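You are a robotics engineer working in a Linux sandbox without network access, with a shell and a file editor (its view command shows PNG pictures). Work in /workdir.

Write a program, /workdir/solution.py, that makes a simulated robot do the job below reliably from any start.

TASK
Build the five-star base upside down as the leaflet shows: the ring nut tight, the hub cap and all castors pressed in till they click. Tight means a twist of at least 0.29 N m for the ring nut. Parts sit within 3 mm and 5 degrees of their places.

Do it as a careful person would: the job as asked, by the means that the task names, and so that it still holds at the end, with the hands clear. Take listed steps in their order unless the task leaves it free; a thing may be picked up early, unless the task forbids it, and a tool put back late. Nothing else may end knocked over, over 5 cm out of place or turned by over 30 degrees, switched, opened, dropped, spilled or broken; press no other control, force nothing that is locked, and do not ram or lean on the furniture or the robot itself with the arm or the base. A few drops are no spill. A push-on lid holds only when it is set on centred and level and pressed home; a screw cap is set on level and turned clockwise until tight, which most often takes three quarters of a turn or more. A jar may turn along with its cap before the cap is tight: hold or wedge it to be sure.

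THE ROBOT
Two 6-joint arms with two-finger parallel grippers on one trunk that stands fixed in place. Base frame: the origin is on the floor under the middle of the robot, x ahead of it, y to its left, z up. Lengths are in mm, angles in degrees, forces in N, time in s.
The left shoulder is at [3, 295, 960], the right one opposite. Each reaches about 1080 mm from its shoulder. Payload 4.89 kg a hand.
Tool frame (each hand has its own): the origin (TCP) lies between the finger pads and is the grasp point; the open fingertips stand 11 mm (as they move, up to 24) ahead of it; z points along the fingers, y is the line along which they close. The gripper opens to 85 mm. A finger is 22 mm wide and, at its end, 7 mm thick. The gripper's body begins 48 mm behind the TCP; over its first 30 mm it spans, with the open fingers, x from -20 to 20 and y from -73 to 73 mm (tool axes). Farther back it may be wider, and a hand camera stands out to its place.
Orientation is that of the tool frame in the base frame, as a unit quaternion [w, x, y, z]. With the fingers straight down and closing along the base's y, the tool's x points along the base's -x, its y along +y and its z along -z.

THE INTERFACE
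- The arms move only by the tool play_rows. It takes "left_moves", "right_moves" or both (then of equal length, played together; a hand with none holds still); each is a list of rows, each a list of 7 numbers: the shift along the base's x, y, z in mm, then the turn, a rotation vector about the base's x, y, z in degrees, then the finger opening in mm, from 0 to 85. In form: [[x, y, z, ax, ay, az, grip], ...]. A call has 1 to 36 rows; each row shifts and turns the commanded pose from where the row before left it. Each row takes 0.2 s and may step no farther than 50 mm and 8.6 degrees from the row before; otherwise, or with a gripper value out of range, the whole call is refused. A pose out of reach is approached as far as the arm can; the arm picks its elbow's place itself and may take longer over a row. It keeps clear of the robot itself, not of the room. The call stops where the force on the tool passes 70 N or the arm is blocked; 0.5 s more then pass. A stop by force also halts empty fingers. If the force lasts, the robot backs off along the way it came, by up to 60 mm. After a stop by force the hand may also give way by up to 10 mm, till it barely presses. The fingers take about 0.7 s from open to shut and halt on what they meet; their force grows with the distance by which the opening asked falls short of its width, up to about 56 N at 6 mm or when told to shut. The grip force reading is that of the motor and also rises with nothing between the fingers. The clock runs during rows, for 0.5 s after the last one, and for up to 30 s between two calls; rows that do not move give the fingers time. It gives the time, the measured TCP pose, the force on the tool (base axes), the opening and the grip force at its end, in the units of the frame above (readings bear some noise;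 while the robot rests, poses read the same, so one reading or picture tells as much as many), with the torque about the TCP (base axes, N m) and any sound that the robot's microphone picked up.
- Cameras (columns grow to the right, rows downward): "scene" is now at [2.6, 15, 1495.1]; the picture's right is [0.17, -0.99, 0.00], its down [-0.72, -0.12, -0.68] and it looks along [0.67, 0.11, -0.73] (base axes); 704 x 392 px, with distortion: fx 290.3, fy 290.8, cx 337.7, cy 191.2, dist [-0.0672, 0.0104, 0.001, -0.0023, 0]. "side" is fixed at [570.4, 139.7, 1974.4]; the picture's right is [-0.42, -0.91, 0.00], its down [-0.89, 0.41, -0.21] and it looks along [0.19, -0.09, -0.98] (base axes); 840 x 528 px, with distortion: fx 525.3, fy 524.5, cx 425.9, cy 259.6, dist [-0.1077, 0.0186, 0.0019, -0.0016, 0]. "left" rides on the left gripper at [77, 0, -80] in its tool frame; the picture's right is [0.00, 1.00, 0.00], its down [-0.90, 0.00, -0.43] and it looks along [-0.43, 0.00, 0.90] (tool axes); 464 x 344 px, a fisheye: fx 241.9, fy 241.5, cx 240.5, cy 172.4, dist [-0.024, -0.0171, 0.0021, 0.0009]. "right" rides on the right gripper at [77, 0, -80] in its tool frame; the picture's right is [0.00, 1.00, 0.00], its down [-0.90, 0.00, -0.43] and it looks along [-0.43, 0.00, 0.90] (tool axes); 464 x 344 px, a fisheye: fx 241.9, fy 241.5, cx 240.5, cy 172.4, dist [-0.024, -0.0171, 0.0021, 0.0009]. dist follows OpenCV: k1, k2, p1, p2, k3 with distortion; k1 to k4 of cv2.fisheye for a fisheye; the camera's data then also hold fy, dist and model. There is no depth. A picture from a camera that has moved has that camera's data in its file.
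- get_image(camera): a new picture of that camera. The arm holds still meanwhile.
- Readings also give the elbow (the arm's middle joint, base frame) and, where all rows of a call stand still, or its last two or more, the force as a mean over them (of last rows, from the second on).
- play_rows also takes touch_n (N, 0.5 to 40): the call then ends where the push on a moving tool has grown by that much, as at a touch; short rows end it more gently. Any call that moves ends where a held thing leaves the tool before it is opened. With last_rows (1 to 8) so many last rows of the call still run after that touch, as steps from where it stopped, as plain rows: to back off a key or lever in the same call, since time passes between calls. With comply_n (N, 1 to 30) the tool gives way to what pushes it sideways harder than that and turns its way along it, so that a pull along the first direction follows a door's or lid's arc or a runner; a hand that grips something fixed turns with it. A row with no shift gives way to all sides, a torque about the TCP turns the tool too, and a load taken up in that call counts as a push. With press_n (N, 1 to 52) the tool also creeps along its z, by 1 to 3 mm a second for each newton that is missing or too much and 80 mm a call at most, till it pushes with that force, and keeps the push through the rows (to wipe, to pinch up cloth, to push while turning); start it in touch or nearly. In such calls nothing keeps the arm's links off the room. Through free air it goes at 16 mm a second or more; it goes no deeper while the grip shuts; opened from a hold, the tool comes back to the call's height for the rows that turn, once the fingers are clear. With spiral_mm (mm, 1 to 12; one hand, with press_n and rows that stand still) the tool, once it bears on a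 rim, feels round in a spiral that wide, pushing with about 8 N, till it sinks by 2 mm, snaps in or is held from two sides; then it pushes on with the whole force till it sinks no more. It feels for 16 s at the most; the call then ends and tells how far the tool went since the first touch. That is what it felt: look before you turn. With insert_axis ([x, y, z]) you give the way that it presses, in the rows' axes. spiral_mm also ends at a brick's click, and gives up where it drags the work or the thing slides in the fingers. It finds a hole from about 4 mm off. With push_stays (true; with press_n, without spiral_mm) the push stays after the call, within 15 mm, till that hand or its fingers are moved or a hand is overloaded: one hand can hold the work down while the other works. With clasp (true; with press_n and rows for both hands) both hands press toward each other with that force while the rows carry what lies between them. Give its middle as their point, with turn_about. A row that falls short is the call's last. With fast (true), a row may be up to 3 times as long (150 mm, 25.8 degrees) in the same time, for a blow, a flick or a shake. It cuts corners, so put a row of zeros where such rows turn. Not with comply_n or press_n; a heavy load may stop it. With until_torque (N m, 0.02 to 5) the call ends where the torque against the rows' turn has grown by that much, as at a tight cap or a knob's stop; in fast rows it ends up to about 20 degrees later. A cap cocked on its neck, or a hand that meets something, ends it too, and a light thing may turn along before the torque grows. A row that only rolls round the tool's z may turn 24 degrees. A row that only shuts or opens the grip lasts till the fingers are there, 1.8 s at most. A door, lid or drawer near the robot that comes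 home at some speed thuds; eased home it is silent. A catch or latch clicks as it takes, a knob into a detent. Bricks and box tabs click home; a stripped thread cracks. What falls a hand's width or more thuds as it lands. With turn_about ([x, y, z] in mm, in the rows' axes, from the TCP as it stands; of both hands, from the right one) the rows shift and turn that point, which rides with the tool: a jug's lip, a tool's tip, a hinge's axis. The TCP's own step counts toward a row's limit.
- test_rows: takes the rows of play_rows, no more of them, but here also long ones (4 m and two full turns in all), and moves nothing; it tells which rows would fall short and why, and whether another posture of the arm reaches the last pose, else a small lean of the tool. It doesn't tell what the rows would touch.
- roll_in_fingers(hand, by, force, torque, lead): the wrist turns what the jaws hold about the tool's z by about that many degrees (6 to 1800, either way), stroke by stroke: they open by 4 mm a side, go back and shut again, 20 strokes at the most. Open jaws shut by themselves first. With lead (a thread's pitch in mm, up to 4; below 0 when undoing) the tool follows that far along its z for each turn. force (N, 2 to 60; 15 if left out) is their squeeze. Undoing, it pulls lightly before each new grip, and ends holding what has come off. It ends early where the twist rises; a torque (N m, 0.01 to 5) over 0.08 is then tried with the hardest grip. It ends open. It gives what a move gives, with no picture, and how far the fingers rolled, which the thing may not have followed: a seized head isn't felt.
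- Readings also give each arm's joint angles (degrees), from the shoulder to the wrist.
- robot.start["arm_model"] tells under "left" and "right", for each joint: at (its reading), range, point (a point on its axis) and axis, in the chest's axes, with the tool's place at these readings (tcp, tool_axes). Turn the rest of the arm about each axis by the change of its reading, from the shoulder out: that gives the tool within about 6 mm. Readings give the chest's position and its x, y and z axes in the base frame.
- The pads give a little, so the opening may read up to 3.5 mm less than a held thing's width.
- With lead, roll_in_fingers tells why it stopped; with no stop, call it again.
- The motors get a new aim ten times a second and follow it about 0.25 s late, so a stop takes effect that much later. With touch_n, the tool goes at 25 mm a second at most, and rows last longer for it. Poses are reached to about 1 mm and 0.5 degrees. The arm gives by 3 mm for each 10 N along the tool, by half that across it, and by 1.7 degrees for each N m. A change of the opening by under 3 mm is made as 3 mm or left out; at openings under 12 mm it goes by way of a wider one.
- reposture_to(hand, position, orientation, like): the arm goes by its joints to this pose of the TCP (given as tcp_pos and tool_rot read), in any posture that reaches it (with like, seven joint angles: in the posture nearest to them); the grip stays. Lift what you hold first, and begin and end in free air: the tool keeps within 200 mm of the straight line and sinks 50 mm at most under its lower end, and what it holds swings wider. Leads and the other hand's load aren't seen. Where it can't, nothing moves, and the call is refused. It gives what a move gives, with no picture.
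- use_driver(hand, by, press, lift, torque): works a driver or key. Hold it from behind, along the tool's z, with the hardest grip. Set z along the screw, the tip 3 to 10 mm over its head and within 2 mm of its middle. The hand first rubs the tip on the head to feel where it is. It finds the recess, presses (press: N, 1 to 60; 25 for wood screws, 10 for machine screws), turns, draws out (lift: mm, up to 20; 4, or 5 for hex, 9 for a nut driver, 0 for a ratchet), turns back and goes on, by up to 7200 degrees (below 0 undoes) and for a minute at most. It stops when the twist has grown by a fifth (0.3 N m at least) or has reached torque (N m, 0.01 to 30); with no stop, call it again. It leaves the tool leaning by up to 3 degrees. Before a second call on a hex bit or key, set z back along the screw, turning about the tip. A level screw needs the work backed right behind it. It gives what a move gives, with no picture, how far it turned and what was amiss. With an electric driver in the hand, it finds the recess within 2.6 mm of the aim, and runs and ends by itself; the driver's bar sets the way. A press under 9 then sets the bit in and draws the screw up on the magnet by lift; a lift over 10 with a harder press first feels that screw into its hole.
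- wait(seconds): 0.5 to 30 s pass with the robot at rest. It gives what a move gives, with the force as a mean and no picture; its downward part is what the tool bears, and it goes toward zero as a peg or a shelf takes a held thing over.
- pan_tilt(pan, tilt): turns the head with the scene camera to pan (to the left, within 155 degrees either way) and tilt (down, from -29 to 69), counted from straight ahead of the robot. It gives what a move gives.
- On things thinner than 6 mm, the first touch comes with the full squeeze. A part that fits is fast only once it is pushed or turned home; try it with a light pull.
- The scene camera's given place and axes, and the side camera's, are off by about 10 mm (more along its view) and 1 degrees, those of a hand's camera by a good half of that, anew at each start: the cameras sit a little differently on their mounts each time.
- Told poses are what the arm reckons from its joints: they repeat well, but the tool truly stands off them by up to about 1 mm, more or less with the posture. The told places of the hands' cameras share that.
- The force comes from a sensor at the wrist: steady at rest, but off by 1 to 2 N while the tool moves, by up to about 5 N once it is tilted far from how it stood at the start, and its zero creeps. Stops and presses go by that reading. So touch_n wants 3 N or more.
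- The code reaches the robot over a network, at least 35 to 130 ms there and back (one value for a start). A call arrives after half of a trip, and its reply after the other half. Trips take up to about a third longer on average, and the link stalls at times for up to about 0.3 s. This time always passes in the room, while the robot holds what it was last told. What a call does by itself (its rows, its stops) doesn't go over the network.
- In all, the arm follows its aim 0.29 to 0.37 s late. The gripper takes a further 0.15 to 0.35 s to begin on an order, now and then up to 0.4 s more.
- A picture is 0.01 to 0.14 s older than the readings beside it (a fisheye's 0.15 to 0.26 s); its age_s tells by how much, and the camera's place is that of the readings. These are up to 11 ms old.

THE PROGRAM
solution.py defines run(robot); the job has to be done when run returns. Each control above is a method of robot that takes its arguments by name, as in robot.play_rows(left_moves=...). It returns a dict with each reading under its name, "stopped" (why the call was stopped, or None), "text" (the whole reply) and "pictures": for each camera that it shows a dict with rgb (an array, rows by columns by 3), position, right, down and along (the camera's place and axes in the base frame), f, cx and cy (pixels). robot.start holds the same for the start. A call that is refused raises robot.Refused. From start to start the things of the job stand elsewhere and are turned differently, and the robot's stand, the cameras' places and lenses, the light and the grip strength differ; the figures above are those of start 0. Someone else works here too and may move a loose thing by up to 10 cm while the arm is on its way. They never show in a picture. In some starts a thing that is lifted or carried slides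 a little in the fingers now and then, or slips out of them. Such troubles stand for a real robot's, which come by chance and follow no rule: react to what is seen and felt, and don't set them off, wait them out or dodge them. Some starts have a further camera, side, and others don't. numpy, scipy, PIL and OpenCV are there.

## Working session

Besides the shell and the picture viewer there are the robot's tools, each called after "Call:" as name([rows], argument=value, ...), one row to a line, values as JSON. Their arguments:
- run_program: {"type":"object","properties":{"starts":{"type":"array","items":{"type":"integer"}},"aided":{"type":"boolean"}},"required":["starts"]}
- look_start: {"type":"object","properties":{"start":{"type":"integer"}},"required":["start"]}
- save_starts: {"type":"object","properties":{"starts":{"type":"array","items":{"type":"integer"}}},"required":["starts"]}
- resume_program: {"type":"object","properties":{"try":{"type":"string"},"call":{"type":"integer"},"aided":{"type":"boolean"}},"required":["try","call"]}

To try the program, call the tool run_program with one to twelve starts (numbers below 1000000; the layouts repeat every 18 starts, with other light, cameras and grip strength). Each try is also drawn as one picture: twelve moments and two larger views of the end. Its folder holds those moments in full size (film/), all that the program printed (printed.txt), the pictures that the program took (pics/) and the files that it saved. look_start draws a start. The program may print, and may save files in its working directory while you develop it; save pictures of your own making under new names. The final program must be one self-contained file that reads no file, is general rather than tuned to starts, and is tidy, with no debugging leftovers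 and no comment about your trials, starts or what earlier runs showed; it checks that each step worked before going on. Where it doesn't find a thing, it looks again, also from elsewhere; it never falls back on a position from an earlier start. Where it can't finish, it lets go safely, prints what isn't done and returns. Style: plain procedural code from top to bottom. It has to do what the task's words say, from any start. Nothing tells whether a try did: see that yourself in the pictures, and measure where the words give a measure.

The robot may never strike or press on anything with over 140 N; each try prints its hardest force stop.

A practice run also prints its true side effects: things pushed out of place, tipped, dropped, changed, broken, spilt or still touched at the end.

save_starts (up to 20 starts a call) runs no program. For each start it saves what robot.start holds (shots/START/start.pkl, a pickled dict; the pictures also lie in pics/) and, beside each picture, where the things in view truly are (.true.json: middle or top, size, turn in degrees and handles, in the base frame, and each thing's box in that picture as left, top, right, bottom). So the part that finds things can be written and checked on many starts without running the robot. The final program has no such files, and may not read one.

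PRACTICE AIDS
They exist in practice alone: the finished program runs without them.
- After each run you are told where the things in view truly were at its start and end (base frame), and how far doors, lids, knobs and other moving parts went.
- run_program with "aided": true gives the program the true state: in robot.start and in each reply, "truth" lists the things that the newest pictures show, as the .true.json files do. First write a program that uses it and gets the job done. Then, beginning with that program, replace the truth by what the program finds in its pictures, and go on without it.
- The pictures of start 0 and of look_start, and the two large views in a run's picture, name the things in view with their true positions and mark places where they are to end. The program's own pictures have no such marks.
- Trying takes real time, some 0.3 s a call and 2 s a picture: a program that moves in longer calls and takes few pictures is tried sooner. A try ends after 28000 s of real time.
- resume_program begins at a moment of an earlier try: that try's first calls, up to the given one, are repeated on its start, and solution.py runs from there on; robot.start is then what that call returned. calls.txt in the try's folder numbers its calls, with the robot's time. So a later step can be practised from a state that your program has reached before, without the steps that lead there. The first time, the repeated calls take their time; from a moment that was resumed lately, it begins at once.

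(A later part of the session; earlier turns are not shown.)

View /workdir/tmp/v.png

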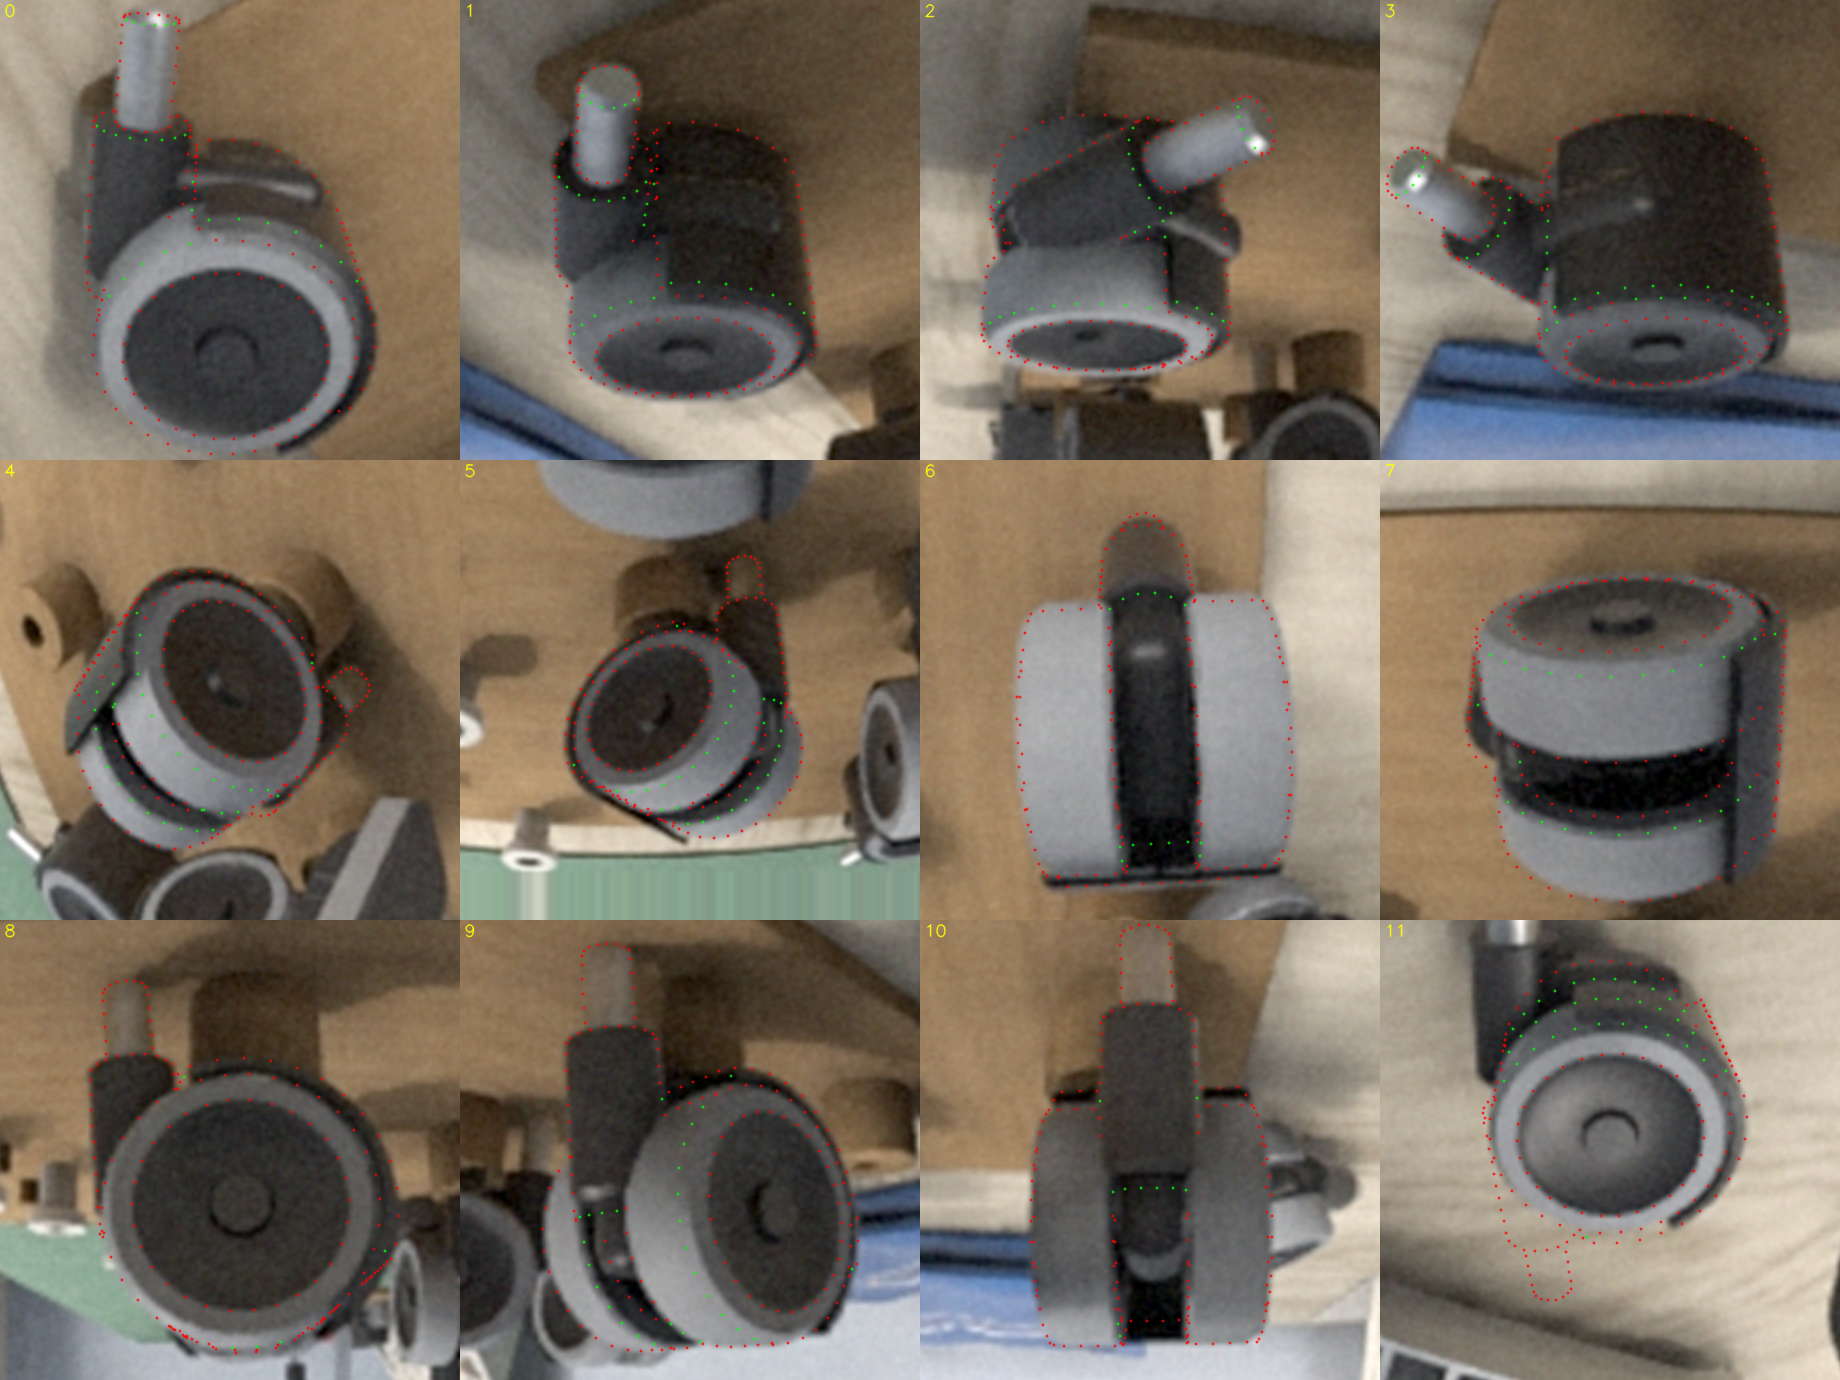

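```bash
cd /workdir; ls -la . src dev runs; cat src/a_geometry.py
```

```text
.:
total 48
drwxr-xr-x  9 agent agent  4096 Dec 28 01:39 .
drwxr-xr-x 22 root  root   4096 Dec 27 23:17 ..
drwxr-xr-x  2 agent agent  4096 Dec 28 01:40 dev
drwxr-xr-x  2 agent agent  4096 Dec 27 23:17 pics
drwxr-xr-x 21 agent agent  4096 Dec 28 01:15 runs
drwxr-xr-x 20 agent agent  4096 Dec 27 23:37 shots
-rw-r--r--  1 agent agent 10699 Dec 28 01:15 solution.py
drwxr-xr-x  2 agent agent  4096 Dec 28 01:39 src
drwxr-xr-x  3 agent agent  4096 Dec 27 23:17 start0
drwxr-xr-x  2 agent agent  4096 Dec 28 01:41 tmp

dev:
total 76
drwxr-xr-x 2 agent agent 4096 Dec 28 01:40 .
drwxr-xr-x 9 agent agent 4096 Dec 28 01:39 ..
-rw-r--r-- 1 agent agent 5134 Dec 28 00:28 base0.py
-rw-r--r-- 1 agent agent 4677 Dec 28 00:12 cam0.py
-rw-r--r-- 1 agent agent 1910 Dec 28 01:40 dims.py
-rw-r--r-- 1 agent agent 1609 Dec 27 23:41 e1.py
-rw-r--r-- 1 agent agent 1701 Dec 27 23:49 e2.py
-rw-r--r-- 1 agent agent 1608 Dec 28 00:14 e3.py
-rw-r--r-- 1 agent agent 1090 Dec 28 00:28 e4.py
-rw-r--r-- 1 agent agent 4769 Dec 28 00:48 e5.py
-rw-r--r-- 1 agent agent 5238 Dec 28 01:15 e6.py
-rw-r--r-- 1 agent agent  327 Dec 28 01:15 head.py
-rw-r--r-- 1 agent agent  181 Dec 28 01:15 lg.sh
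-rw-r--r-- 1 agent agent 1803 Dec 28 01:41 off.py
-rw-r--r-- 1 agent agent 1207 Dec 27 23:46 show.py

runs:
total 84
drwxr-xr-x 21 agent agent 4096 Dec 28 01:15 .
drwxr-xr-x  9 agent agent 4096 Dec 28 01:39 ..
drwxr-xr-x  3 agent agent 4096 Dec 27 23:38 002_start1
drwxr-xr-x  4 agent agent 4096 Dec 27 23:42 003_start0
drwxr-xr-x  4 agent agent 4096 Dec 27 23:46 004_start0
drwxr-xr-x  4 agent agent 4096 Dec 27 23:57 005_start0
drwxr-xr-x  4 agent agent 4096 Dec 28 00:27 006_start0
drwxr-xr-x  4 agent agent 4096 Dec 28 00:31 007_start0
drwxr-xr-x  4 agent agent 4096 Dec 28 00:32 007_start1
drwxr-xr-x  4 agent agent 4096 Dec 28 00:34 007_start10
drwxr-xr-x  4 agent agent 4096 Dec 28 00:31 007_start11
drwxr-xr-x  4 agent agent 4096 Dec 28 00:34 007_start2
drwxr-xr-x  4 agent agent 4096 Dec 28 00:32 007_start3
drwxr-xr-x  4 agent agent 4096 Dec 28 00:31 007_start4
drwxr-xr-x  4 agent agent 4096 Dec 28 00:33 007_start5
drwxr-xr-x  4 agent agent 4096 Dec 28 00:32 007_start6
drwxr-xr-x  4 agent agent 4096 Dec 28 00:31 007_start7
drwxr-xr-x  4 agent agent 4096 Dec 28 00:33 007_start8
drwxr-xr-x  4 agent agent 4096 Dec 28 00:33 007_start9
drwxr-xr-x  4 agent agent 4096 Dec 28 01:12 008_start0
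drwxr-xr-x  4 agent agent 4096 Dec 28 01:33 009_start0

src:
total 32
drwxr-xr-x 2 agent agent  4096 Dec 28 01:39 .
drwxr-xr-x 9 agent agent  4096 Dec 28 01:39 ..
-rw-r--r-- 1 agent agent 10273 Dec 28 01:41 a_geometry.py
-rw-r--r-- 1 agent agent  8627 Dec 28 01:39 b_vision.py
"""Builds the five-star base upside down, in the order of the leaflet.

Every part is a small model of convex prisms. The hand cameras find the parts by these models,
and the same models keep the hands clear. Lengths are in mm, angles in degrees, forces in N.
"""
from types import SimpleNamespace as Record

import cv2
import numpy as np

# ---------------------------------------------------------------------------------- geometry

X, Y, Z = np.eye(3)


def turn(axis, degrees):
    """The rotation matrix about an axis."""
    return cv2.Rodrigues(np.radians(degrees) * np.asarray(axis, float))[0]


def turn_vector(rotation):
    """The rotation vector of a rotation matrix, in degrees."""
    return np.degrees(cv2.Rodrigues(np.ascontiguousarray(rotation))[0].ravel())


def swing(start, end):
    """The smallest rotation that takes one unit vector to another."""
    axis = np.cross(start, end)
    return turn(unit(axis), np.degrees(np.arctan2(length(axis), np.dot(start, end))))


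def frame(place=(0, 0, 0), rotation=np.eye(3)):
    pose = np.eye(4)
    pose[:3, :3], pose[:3, 3] = rotation, place
    return pose


def inverse(pose):
    return frame(-pose[:3, :3].T @ pose[:3, 3], pose[:3, :3].T)


def shifted(pose, shift):
    return frame(pose[:3, 3] + shift, pose[:3, :3])


def apply(pose, points):
    return points @ pose[:3, :3].T + pose[:3, 3]


def length(vectors):
    return np.sqrt(np.sum(np.square(vectors), axis=-1))


def unit(vectors):
    return vectors / (length(vectors)[..., None] + 1e-12)


def angle_between(one, other):
    return np.degrees(np.arccos(np.clip(np.dot(one, other), -1, 1)))


def heading(vector):
    return np.degrees(np.arctan2(vector[1], vector[0]))


def wrapped(angle, period=360):
    return (angle + period / 2) % period - period / 2


# ------------------------------------------------------------------------------------ models

# How each paint may look: least and most brightness, and warmth of colour (the table has 1).
TABLE, BOARD, BLACK, GREY, ALLOY, MIRROR, POCKET, HOLE, WHITE, ORANGE, HAND = range(11)
LOOKS = np.array([(0.6, 1.0, 1), (0.35, 0.55, 1.2), (0.05, 0.3, 0), (0.35, 0.8, 0),
                  (0.45, 1.3, 0), (0.1, 1.3, np.nan), (0.2, 0.44, 0), (0, 0.04, np.nan),
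                  (1.01, 1.4, 0.3), (0.32, 0.7, 3), (0.05, 0.7, 0)])


def prism(outline, low, high, paint, sides=None, pose=np.eye(4)):
    """A convex outline (anticlockwise) drawn out from low to high along the pose's z."""
    outline = np.asarray(outline, float)
    count = len(outline)
    lower, upper = (np.c_[outline, np.full(count, z)] for z in (low, high))
    normals = np.r_[unit(np.cross(np.roll(lower, -1, 0) - lower, Z)), [-Z, Z]] @ pose[:3, :3].T
    lower, upper = apply(pose, lower), apply(pose, upper)
    edges = []
    for i in range(count):
        j = (i + 1) % count
        edges.append((upper[i], upper[j], normals[i], normals[-1]))
        if high - low > 0.5:
            edges.append((lower[i], lower[j], normals[i], normals[-2]))
            edges.append((lower[j], upper[j], normals[i], normals[j]))
    samples = []
    for start, end, one, other in edges:
        pieces = max(1, round(length(end - start) / 3.5))
        samples += [(start + (end - start) * (k + 0.5) / pieces, unit(end - start), one, other)
                    for k in range(pieces)]
    return Record(normals=normals, offsets=np.sum(normals * np.r_[lower, lower[:1], upper[:1]], 1),
                  paints=[paint if sides is None else sides] * count + [paint] * 2,
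                  samples=np.array(samples), corners=np.r_[lower, upper])


def circle(radius, x=0, y=0):
    count = 2 * int(np.clip(3.6 * np.sqrt(radius), 5, 30))
    angles = np.arange(count) * 2 * np.pi / count
    radius *= 1 + (np.pi / count) ** 2 / 3
    return np.c_[x + radius * np.cos(angles), y + radius * np.sin(angles)]


def taper(start, end, half_start, half_end):
    return [(start, -half_start), (end, -half_end), (end, half_end), (start, half_start)]


def box(x0, x1, y0, y1):
    return [(x0, y0), (x1, y0), (x1, y1), (x0, y1)]


def mark(outline, height, paint, pose=np.eye(4)):
    """A flat patch on a face: the mouth of a hole or of a pocket."""
    return prism(outline, height - 0.1, height + 0.1, paint, pose=pose)


def solid(*prisms):
    corners = np.concatenate([p.corners for p in prisms])
    middle = (corners.min(0) + corners.max(0)) / 2
    samples = np.concatenate([p.samples for p in prisms])
    skin = samples[np.unique(np.round(samples[:, 0] / 9), axis=0, return_index=True)[1], 0]
    return Record(normals=np.concatenate([p.normals for p in prisms]).astype(np.float32),
                  offsets=np.concatenate([p.offsets for p in prisms]).astype(np.float32),
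                  paints=np.concatenate([p.paints for p in prisms]),
                  firsts=np.cumsum([0] + [len(p.paints) for p in prisms[:-1]]),
                  samples=samples, corners=corners, skin=skin, middle=middle,
                  radius=length(corners - middle).max())


def rail(x):
    """Half the width of a leg's beam, x from its first hole."""
    return 15.3 - (x - 30) * 0.018


PIN, SOCKET = 34.4, 195     # from the hub's axis to a leg's first hole, and on to its socket
STAR = [turn(Z, 72 * k) for k in range(5)]
FLIP = frame(rotation=turn(X, 180))
AXLE = frame(rotation=turn(X, -90))
HOOD = [(27 * np.cos(a), 27 * np.sin(a)) for a in np.radians(np.linspace(45, 210, 16))]

# Each part has z up as it sits in the finished base, and its origin on its axis.
SHAPES = {
    "hub": solid(prism(circle(62), 0, 4, BLACK), prism(circle(17.1), 4, 49.5, BLACK),
                 prism(circle(17.1), 49.5, 71.3, ALLOY), mark(circle(11.6), 73.3, HOLE),
                 *[prism(circle(3.2, *(spoke @ X * radius)[:2]), 4, 19.6, ALLOY, MIRROR)
                   for spoke in STAR for radius in (PIN, PIN + 18)]),
    "leg": solid(prism(taper(-10, 30.5, 13, 13), 5, 30, ALLOY, MIRROR),
                 prism(taper(30.3, 186, rail(30), rail(186)), 0, 30, ALLOY, MIRROR),
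                 prism(circle(16, 195), 0, 30, ALLOY, MIRROR), mark(circle(8.5, 195), 30, POCKET),
                 mark(circle(3.8), 30, HOLE), mark(circle(3.8, 18), 30, HOLE),
                 *[mark(taper(x, min(x + 16.5, 179), rail(x) - 3.5, rail(x + 16) - 3.5), 30, POCKET)
                   for x in 33.5 + 19.5 * np.arange(8)]),
    "plate": solid(prism(circle(60), 0, 4, BLACK), prism(circle(25.5), 4, 18, BLACK),
                   mark(circle(18.3), 18, MIRROR)),
    "nut": solid(prism(circle(28), 0, 18, ORANGE), mark(circle(18.2), 18, MIRROR),
                 mark(circle(18.2), 0, MIRROR, FLIP)),
    "cap": solid(prism(circle(11.5), 0, 10, BLACK), prism(circle(19), 10, 22, BLACK)),
    "bush": solid(prism(circle(8), 0, 20, WHITE), prism(circle(12), 20, 27, WHITE),
                  mark(circle(5.5), 27, HOLE), mark(circle(5.5), 0, HOLE, FLIP)),
    "castor": solid(prism(circle(25), 6, 21, GREY, pose=AXLE),
                    prism(circle(25), -21, -6, GREY, pose=AXLE),
                    mark(circle(18.7), 21, BLACK, AXLE), mark(circle(18.7), 21, BLACK, FLIP @ AXLE),
                    prism(circle(23), -6, 6, BLACK, pose=AXLE),
                    prism(HOOD, -20, 20, BLACK, pose=AXLE),
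                    prism(circle(8, 20), -34, 0, BLACK), prism(circle(5, 20), -57, -34, ALLOY)),
}


def thing(kind, pose, shape=None):
    return Record(kind=kind, pose=pose, shape=shape or SHAPES[kind], fitted=False)


def middle(item):
    return apply(item.pose, item.shape.middle)


def cast(items, eye, rays):
    """Distance, paint and surface normal where each unit ray from the eye first meets a thing."""
    far, paint, normal = np.full(len(rays), np.inf), np.full(len(rays), TABLE), 0 * rays + Z
    for item in items:
        shape, towards = item.shape, middle(item) - eye
        near = np.flatnonzero(towards @ towards - (rays @ towards) ** 2 < shape.radius ** 2)
        if not len(near):
            continue
        slope = (rays[near] @ item.pose[:3, :3]).astype(np.float32) @ shape.normals.T
        room = shape.offsets - shape.normals @ apply(inverse(item.pose), eye).astype(np.float32)
        reach = room / np.where(slope == 0, np.float32(1e-9), slope)
        entries = np.where(slope < 0, reach, -np.inf)
        enter = np.maximum.reduceat(entries, shape.firsts, axis=1)
        leave = np.minimum.reduceat(np.where(slope < 0, np.inf, reach), shape.firsts, axis=1)
        enter = np.where((enter < leave) & (enter > 0), enter, np.inf).min(1)
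        hit = enter < far[near]
        face = np.argmax(entries[hit] == enter[hit, None], axis=1)
        near = near[hit]
        far[near], paint[near] = enter[hit], shape.paints[face]
        normal[near] = shape.normals[face] @ item.pose[:3, :3].T
    return far, paint, normal


def gaps(items, points, limit=30):
    """How far each point lies outside the things, up to the limit."""
    gap = np.full(len(points), float(limit))
    for item in items:
        shape = item.shape
        near = np.flatnonzero(length(points - middle(item)) < shape.radius + limit)
        if len(near):
            local = apply(inverse(item.pose), points[near]).astype(np.float32)
            outside = np.maximum.reduceat(local @ shape.normals.T - shape.offsets, shape.firsts, 1)
            gap[near] = np.minimum(gap[near], outside.min(1))
    return gap


def fingertip(opening):
    """How far the fingertips stand ahead of the TCP."""
    return np.sqrt(57.15 ** 2 - (opening / 2 - 5.1) ** 2) - 32.2


def hand_shape(opening, made={}):
    """The fingers, their links and the gripper's body in the tool frame."""
    opening = round(opening)
    if opening not in made:
        half, tip = opening / 2, fingertip(opening)
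        parts = [prism(circle(38), -150, -62, HAND)]
        for side in (1, -1):
            pose = frame(rotation=np.array([side * Y, Z, side * X]).T)
            pad = [(half, tip), (half, tip - 38), (half + 13, tip - 38), (half + 7.5, tip)]
            link = [(half + 6, tip - 33), (half + 1, tip - 46), (5, -75), (48, -85),
                    (half + 32, tip - 57), (half + 18, tip - 36)]
            parts += [prism(pad, -11, 11, HAND, pose=pose), prism(link, -19, 19, HAND, pose=pose)]
        made[opening] = solid(*parts)
    return made[opening]
```

```bash
cd /workdir; cat src/b_vision.py; cat dev/off.py
```

```text
# ------------------------------------------------------------------------------------ seeing

HANDS = ("left", "right")
MOUNT = {hand: np.eye(4) for hand in HANDS}     # each camera's true place in its told frame
WOOD = {}                                       # the table's colour as each camera sees it


def new_view(hand, picture, tool, opening):
    axes = np.array([picture["right"], picture["down"], picture["along"]], float).T
    left, _, right = np.linalg.svd(axes)
    return Record(hand=hand, told=frame(picture["position"], left @ right), maps=None,
                  rgb=np.asarray(picture["rgb"]), bend=np.array(picture["dist"], float),
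                  focus=np.array([picture["f"], picture["fy"]]),
                  centre=np.array([picture["cx"], picture["cy"]]),
                  gripper=thing("hand", tool, hand_shape(opening)))


def camera(view):
    return view.told @ MOUNT[view.hand]


def project(view, points):
    """The pixels of points in a fisheye picture."""
    local = apply(inverse(camera(view)), points)
    aside = length(local[..., :2]) + 1e-9
    angle = np.minimum(np.arctan2(aside, local[..., 2]), 1.3)
    bent = angle * (1 + angle ** 2 * np.polyval(view.bend[::-1], angle ** 2))
    return local[..., :2] * (bent / aside)[..., None] * view.focus + view.centre


def in_picture(view, pixels):
    size = np.array(view.rgb.shape[1::-1])
    return (np.all((pixels > 5) & (pixels < size - 6), axis=-1)
            & (length((pixels - view.centre) / view.focus) < 0.95))


def sample(image, pixels):
    return cv2.remap(image, pixels.astype(np.float32), None, cv2.INTER_LINEAR)


def learn_wood(views):
    """Takes the commonest light colour in the upper halves of the pictures for the table's."""
    for hand in HANDS:
        colours = np.concatenate([v.rgb[20:190:4, 60:400:4].reshape(-1, 3)
                                  for v in views if v.hand == hand]) + 1.0
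        light = colours[colours.sum(1) > np.percentile(colours.sum(1), 70)]
        WOOD[hand] = np.median(light, axis=0)


def maps(view):
    """Brightness and warmth for finding edges, and how much each pixel is like each paint."""
    if view.maps is None:
        rgb = cv2.GaussianBlur(view.rgb.astype(np.float32), (0, 0), 0.7)
        red, green, blue = cv2.split((rgb + 4) / (WOOD[view.hand] + 4).astype(np.float32))
        light = (red + green + blue) / 3
        warmth = np.log(red / blue)
        neutral = ramp(warmth, -0.1, -0.22) * ramp(warmth, -0.85, -0.65)
        dark = ramp(light, 0.42, 0.28) * ramp(warmth, 0.2, 0.0) * ramp(warmth, -0.85, -0.65)
        white = ramp(light, 0.85, 1.05) * ramp(warmth, -0.04, -0.12)
        likeness = [dark, neutral * (1 - dark), white, ramp(warmth, 1.0, 1.4)]
        view.maps = Record(edges=cv2.merge([light, red - 0.72 * blue]), paints=cv2.merge(likeness))
    return view.maps


def ramp(values, none, full):
    return np.clip((values - none) / (full - none), 0, 1).astype(np.float32)


def outline(view, item, others):
    """The thing's edges that the view should show, with the change of look across each."""
    eye = camera(view)[:3, 3]
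    points, along, one, other = np.moveaxis(item.shape.samples, 1, 0)
    sight = points - apply(inverse(item.pose), eye)
    faces_one, faces_other = np.sum(one * sight, 1) < 0, np.sum(other * sight, 1) < 0
    keep = (faces_one != faces_other) | (faces_one & (np.sum(one * other, 1) < 0.6))
    keep &= in_picture(view, project(view, apply(item.pose, points)))
    points, along = points[keep], along[keep]
    sight = apply(item.pose, points) - eye
    across = unit(np.cross(sight, along @ item.pose[:3, :3].T))
    step = across * length(sight)[:, None] * 1.2 / view.focus[0]
    scene = [item, view.gripper] + [o for o in others if o is not item]
    far, paint, normal = (np.split(found, 3) for found in
                          cast(scene, eye, unit(np.r_[sight, sight - step, sight + step])))
    before, after = LOOKS[paint[1]], LOOKS[paint[2]]
    lighter = 1.0 * (after[:, 0] > before[:, 1]) - (after[:, 1] < before[:, 0])
    warmer = np.nan_to_num(after[:, 2] - before[:, 2])
    warmer = np.sign(warmer) * (abs(warmer) > 0.5)
    keep = (far[0] > length(sight) - 1) & (paint[1] != HAND) & (paint[2] != HAND)
    keep &= (paint[1] != paint[2]) | (np.sum(normal[1] * normal[2], 1) < 0.6)
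    weight = np.where((lighter != 0) | (warmer != 0), 1, 0.3)
    return Record(view=view, points=points[keep], along=along[keep], across=across[keep],
                  lighter=lighter[keep], warmer=warmer[keep], weight=weight[keep])


def find_edges(line, pose, reach):
    """Looks across each expected edge for the picture's own, up to reach pixels away."""
    view, points = line.view, apply(pose, line.points)
    pixels = project(view, points)
    along = unit(project(view, points + 0.1 * line.along @ pose[:3, :3].T) - pixels)
    line.normal = along[:, ::-1] * (1, -1)
    side = np.sum((project(view, points + 0.1 * line.across) - pixels) * line.normal, 1)
    line.normal *= np.sign(side)[:, None]
    steps = np.arange(-reach - 1.5, reach + 1.51, 0.5)
    strip = pixels[:, None] + steps[:, None] * line.normal[:, None]
    profile = sum(sample(maps(view).edges, strip + k * along[:, None]) for k in (-1, 0, 1)) / 3
    rise, steps = profile[:, 4:] - profile[:, :-4], steps[2:-2]
    lighter = np.where(line.lighter[:, None] == 0, abs(rise[..., 0]),
                       np.maximum(rise[..., 0] * line.lighter[:, None], 0))
    strength = np.hypot(lighter, 2 * np.maximum(rise[..., 1] * line.warmer[:, None], 0))
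    peaks = (strength[:, 1:-1] >= strength[:, :-2]) & (strength[:, 1:-1] > strength[:, 2:])
    merit = np.sqrt(strength[:, 1:-1]) * peaks * np.exp(-0.7 * (steps[1:-1] / reach) ** 2)
    rows, best = np.arange(len(points)), np.argmax(merit, axis=1) + 1
    low, top, high = (strength[rows, best + k] for k in (-1, 0, 1))
    offset = steps[best] + np.clip(0.25 * (low - high) / np.minimum(low + high - 2 * top, -1e-6),
                                   -0.5, 0.5)
    line.found = pixels + offset[:, None] * line.normal
    line.trust = line.weight * ramp(top, 0.03, 0.12) * peaks.any(1)


def edge_errors(line, pose):
    """How many pixels each edge is off, and how that changes with a shift of its point."""
    points = apply(pose, line.points)
    pixels = project(line.view, points + np.r_[[0 * X], 0.1 * np.eye(3)][:, None])
    errors = np.sum((pixels - line.found) * line.normal, axis=-1)
    return errors[0], (errors[1:] - errors[0]).T / 0.1, points


def fit(item, views, others, slack, axes=np.eye(3), reaches=(6, 4, 2.5, 2), calibrate=None):
    """Moves the thing till its edges lie on those of the pictures; gives the share that match.

    slack is how far it is likely to be off along and about the axes (three mm, three degrees).
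    With calibrate, that hand's camera is moved on its mount as well.
    """
    spread = np.r_[slack, [8, 8, 8, 1.5, 1.5, 1.5] if calibrate else []]
    moved, score = np.zeros(len(spread)), 0
    for reach in reaches:
        lines = [line for line in (outline(v, item, others) for v in views) if len(line.points)]
        if sum(line.weight.sum() for line in lines) < 10:
            return 0
        for line in lines:
            find_edges(line, item.pose, reach)
        trust = np.concatenate([line.trust for line in lines])
        for _ in range(4):
            errors, slopes, pivot = [], [], middle(item)
            for line in lines:
                error, slope, points = edge_errors(line, item.pose)
                blocks = [slope @ axes, np.radians(np.cross(points - pivot, slope)) @ axes]
                if calibrate:
                    eye = camera(line.view)
                    blocks += [-slope @ eye[:3, :3],
                               -np.radians(np.cross(points - eye[:3, 3], slope)) @ eye[:3, :3]]
                errors.append(error)
                slopes.append(np.hstack(blocks))
            errors, slopes = np.concatenate(errors), np.concatenate(slopes)
            weighted = slopes.T * trust / (1 + (errors / (0.3 * reach)) ** 2) / 4
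            step = -np.linalg.solve(weighted @ slopes + np.diag(spread ** -2.0),
                                    weighted @ errors + moved / spread ** 2)
            moved += step
            item.pose = (frame(pivot + axes @ step[:3], turn(axes @ step[3:6], 1))
                         @ frame(-pivot) @ item.pose)
            if calibrate:
                MOUNT[calibrate] = MOUNT[calibrate] @ frame(step[6:9], turn(step[9:], 1))
        score = trust @ ramp(abs(errors), 1.6, 0.8) / sum(line.weight.sum() for line in lines)
    return score


import os; os.environ["OMP_NUM_THREADS"]=os.environ["OPENBLAS_NUM_THREADS"]="1"
import glob,pickle,sys,time
for f in sorted(glob.glob('/workdir/src/[a-y]_*.py')): exec(compile(open(f).read(),f,'exec'))
sys.path.insert(0,'/workdir/dev')
from show import mont
from scipy.spatial.transform import Rotation as Rot
np.set_printoptions(suppress=True,linewidth=200,precision=2)
def qR(q): return Rot.from_quat([q[1],q[2],q[3],q[0]]).as_matrix()
def load(run):
    out=[]
    for name,h,r in pickle.load(open(glob.glob(f'/workdir/runs/{run}/shots.pkl')[0],'rb')):
        v=new_view(h,r['pictures'][h],frame(r[h+'_tcp_pos'],qR(r[h+'_tool_rot'])),r[h+'_gripper_width']); v.name=name; v.truth=r.get('truth',[]); out.append(v)
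    return out
def overlay(v,items,others=(),zoom=3,crop=None,found=False,gam=0.75):
    im=cv2.resize((255*(v.rgb/255.)**gam).astype(np.uint8),None,fx=zoom,fy=zoom,interpolation=cv2.INTER_CUBIC)
    for it in items:
        l=outline(v,it,list(others) or items)
        if not len(l.points): continue
        for p,w in zip(project(v,apply(it.pose,l.points)),l.weight):
            cv2.circle(im,tuple(int(x) for x in np.round((p+0.5)*zoom-0.5)),1,(255,0,0) if w==1 else (0,255,0),-1)
    if crop:
        c=(project(v,middle(items[0]))*zoom).astype(int); im=cv2.getRectSubPix(im,(crop,crop),(float(c[0]),float(c[1])))
    return im
def mountvec(h): return np.r_[MOUNT[h][:3,3],turn_vector(MOUNT[h][:3,:3])]
def say(it): return '%s %s z%s yaw %.1f'%(it.kind,middle(it).round(1),it.pose[:3,2].round(2),heading(it.pose[:3,0]))
def truehub(V): 
    t=[t for v in V for t in v.truth if 'hub' in t['name']][0]; return thing('hub',frame([*t['centre'][:2],740],turn(Z,t['yaw']+90)))
def usecal(s):
    c=pickle.load(open('/workdir/tmp/cal.pkl','rb'))[s]; MOUNT.update(c[0]); WOOD.update(c[1])
```

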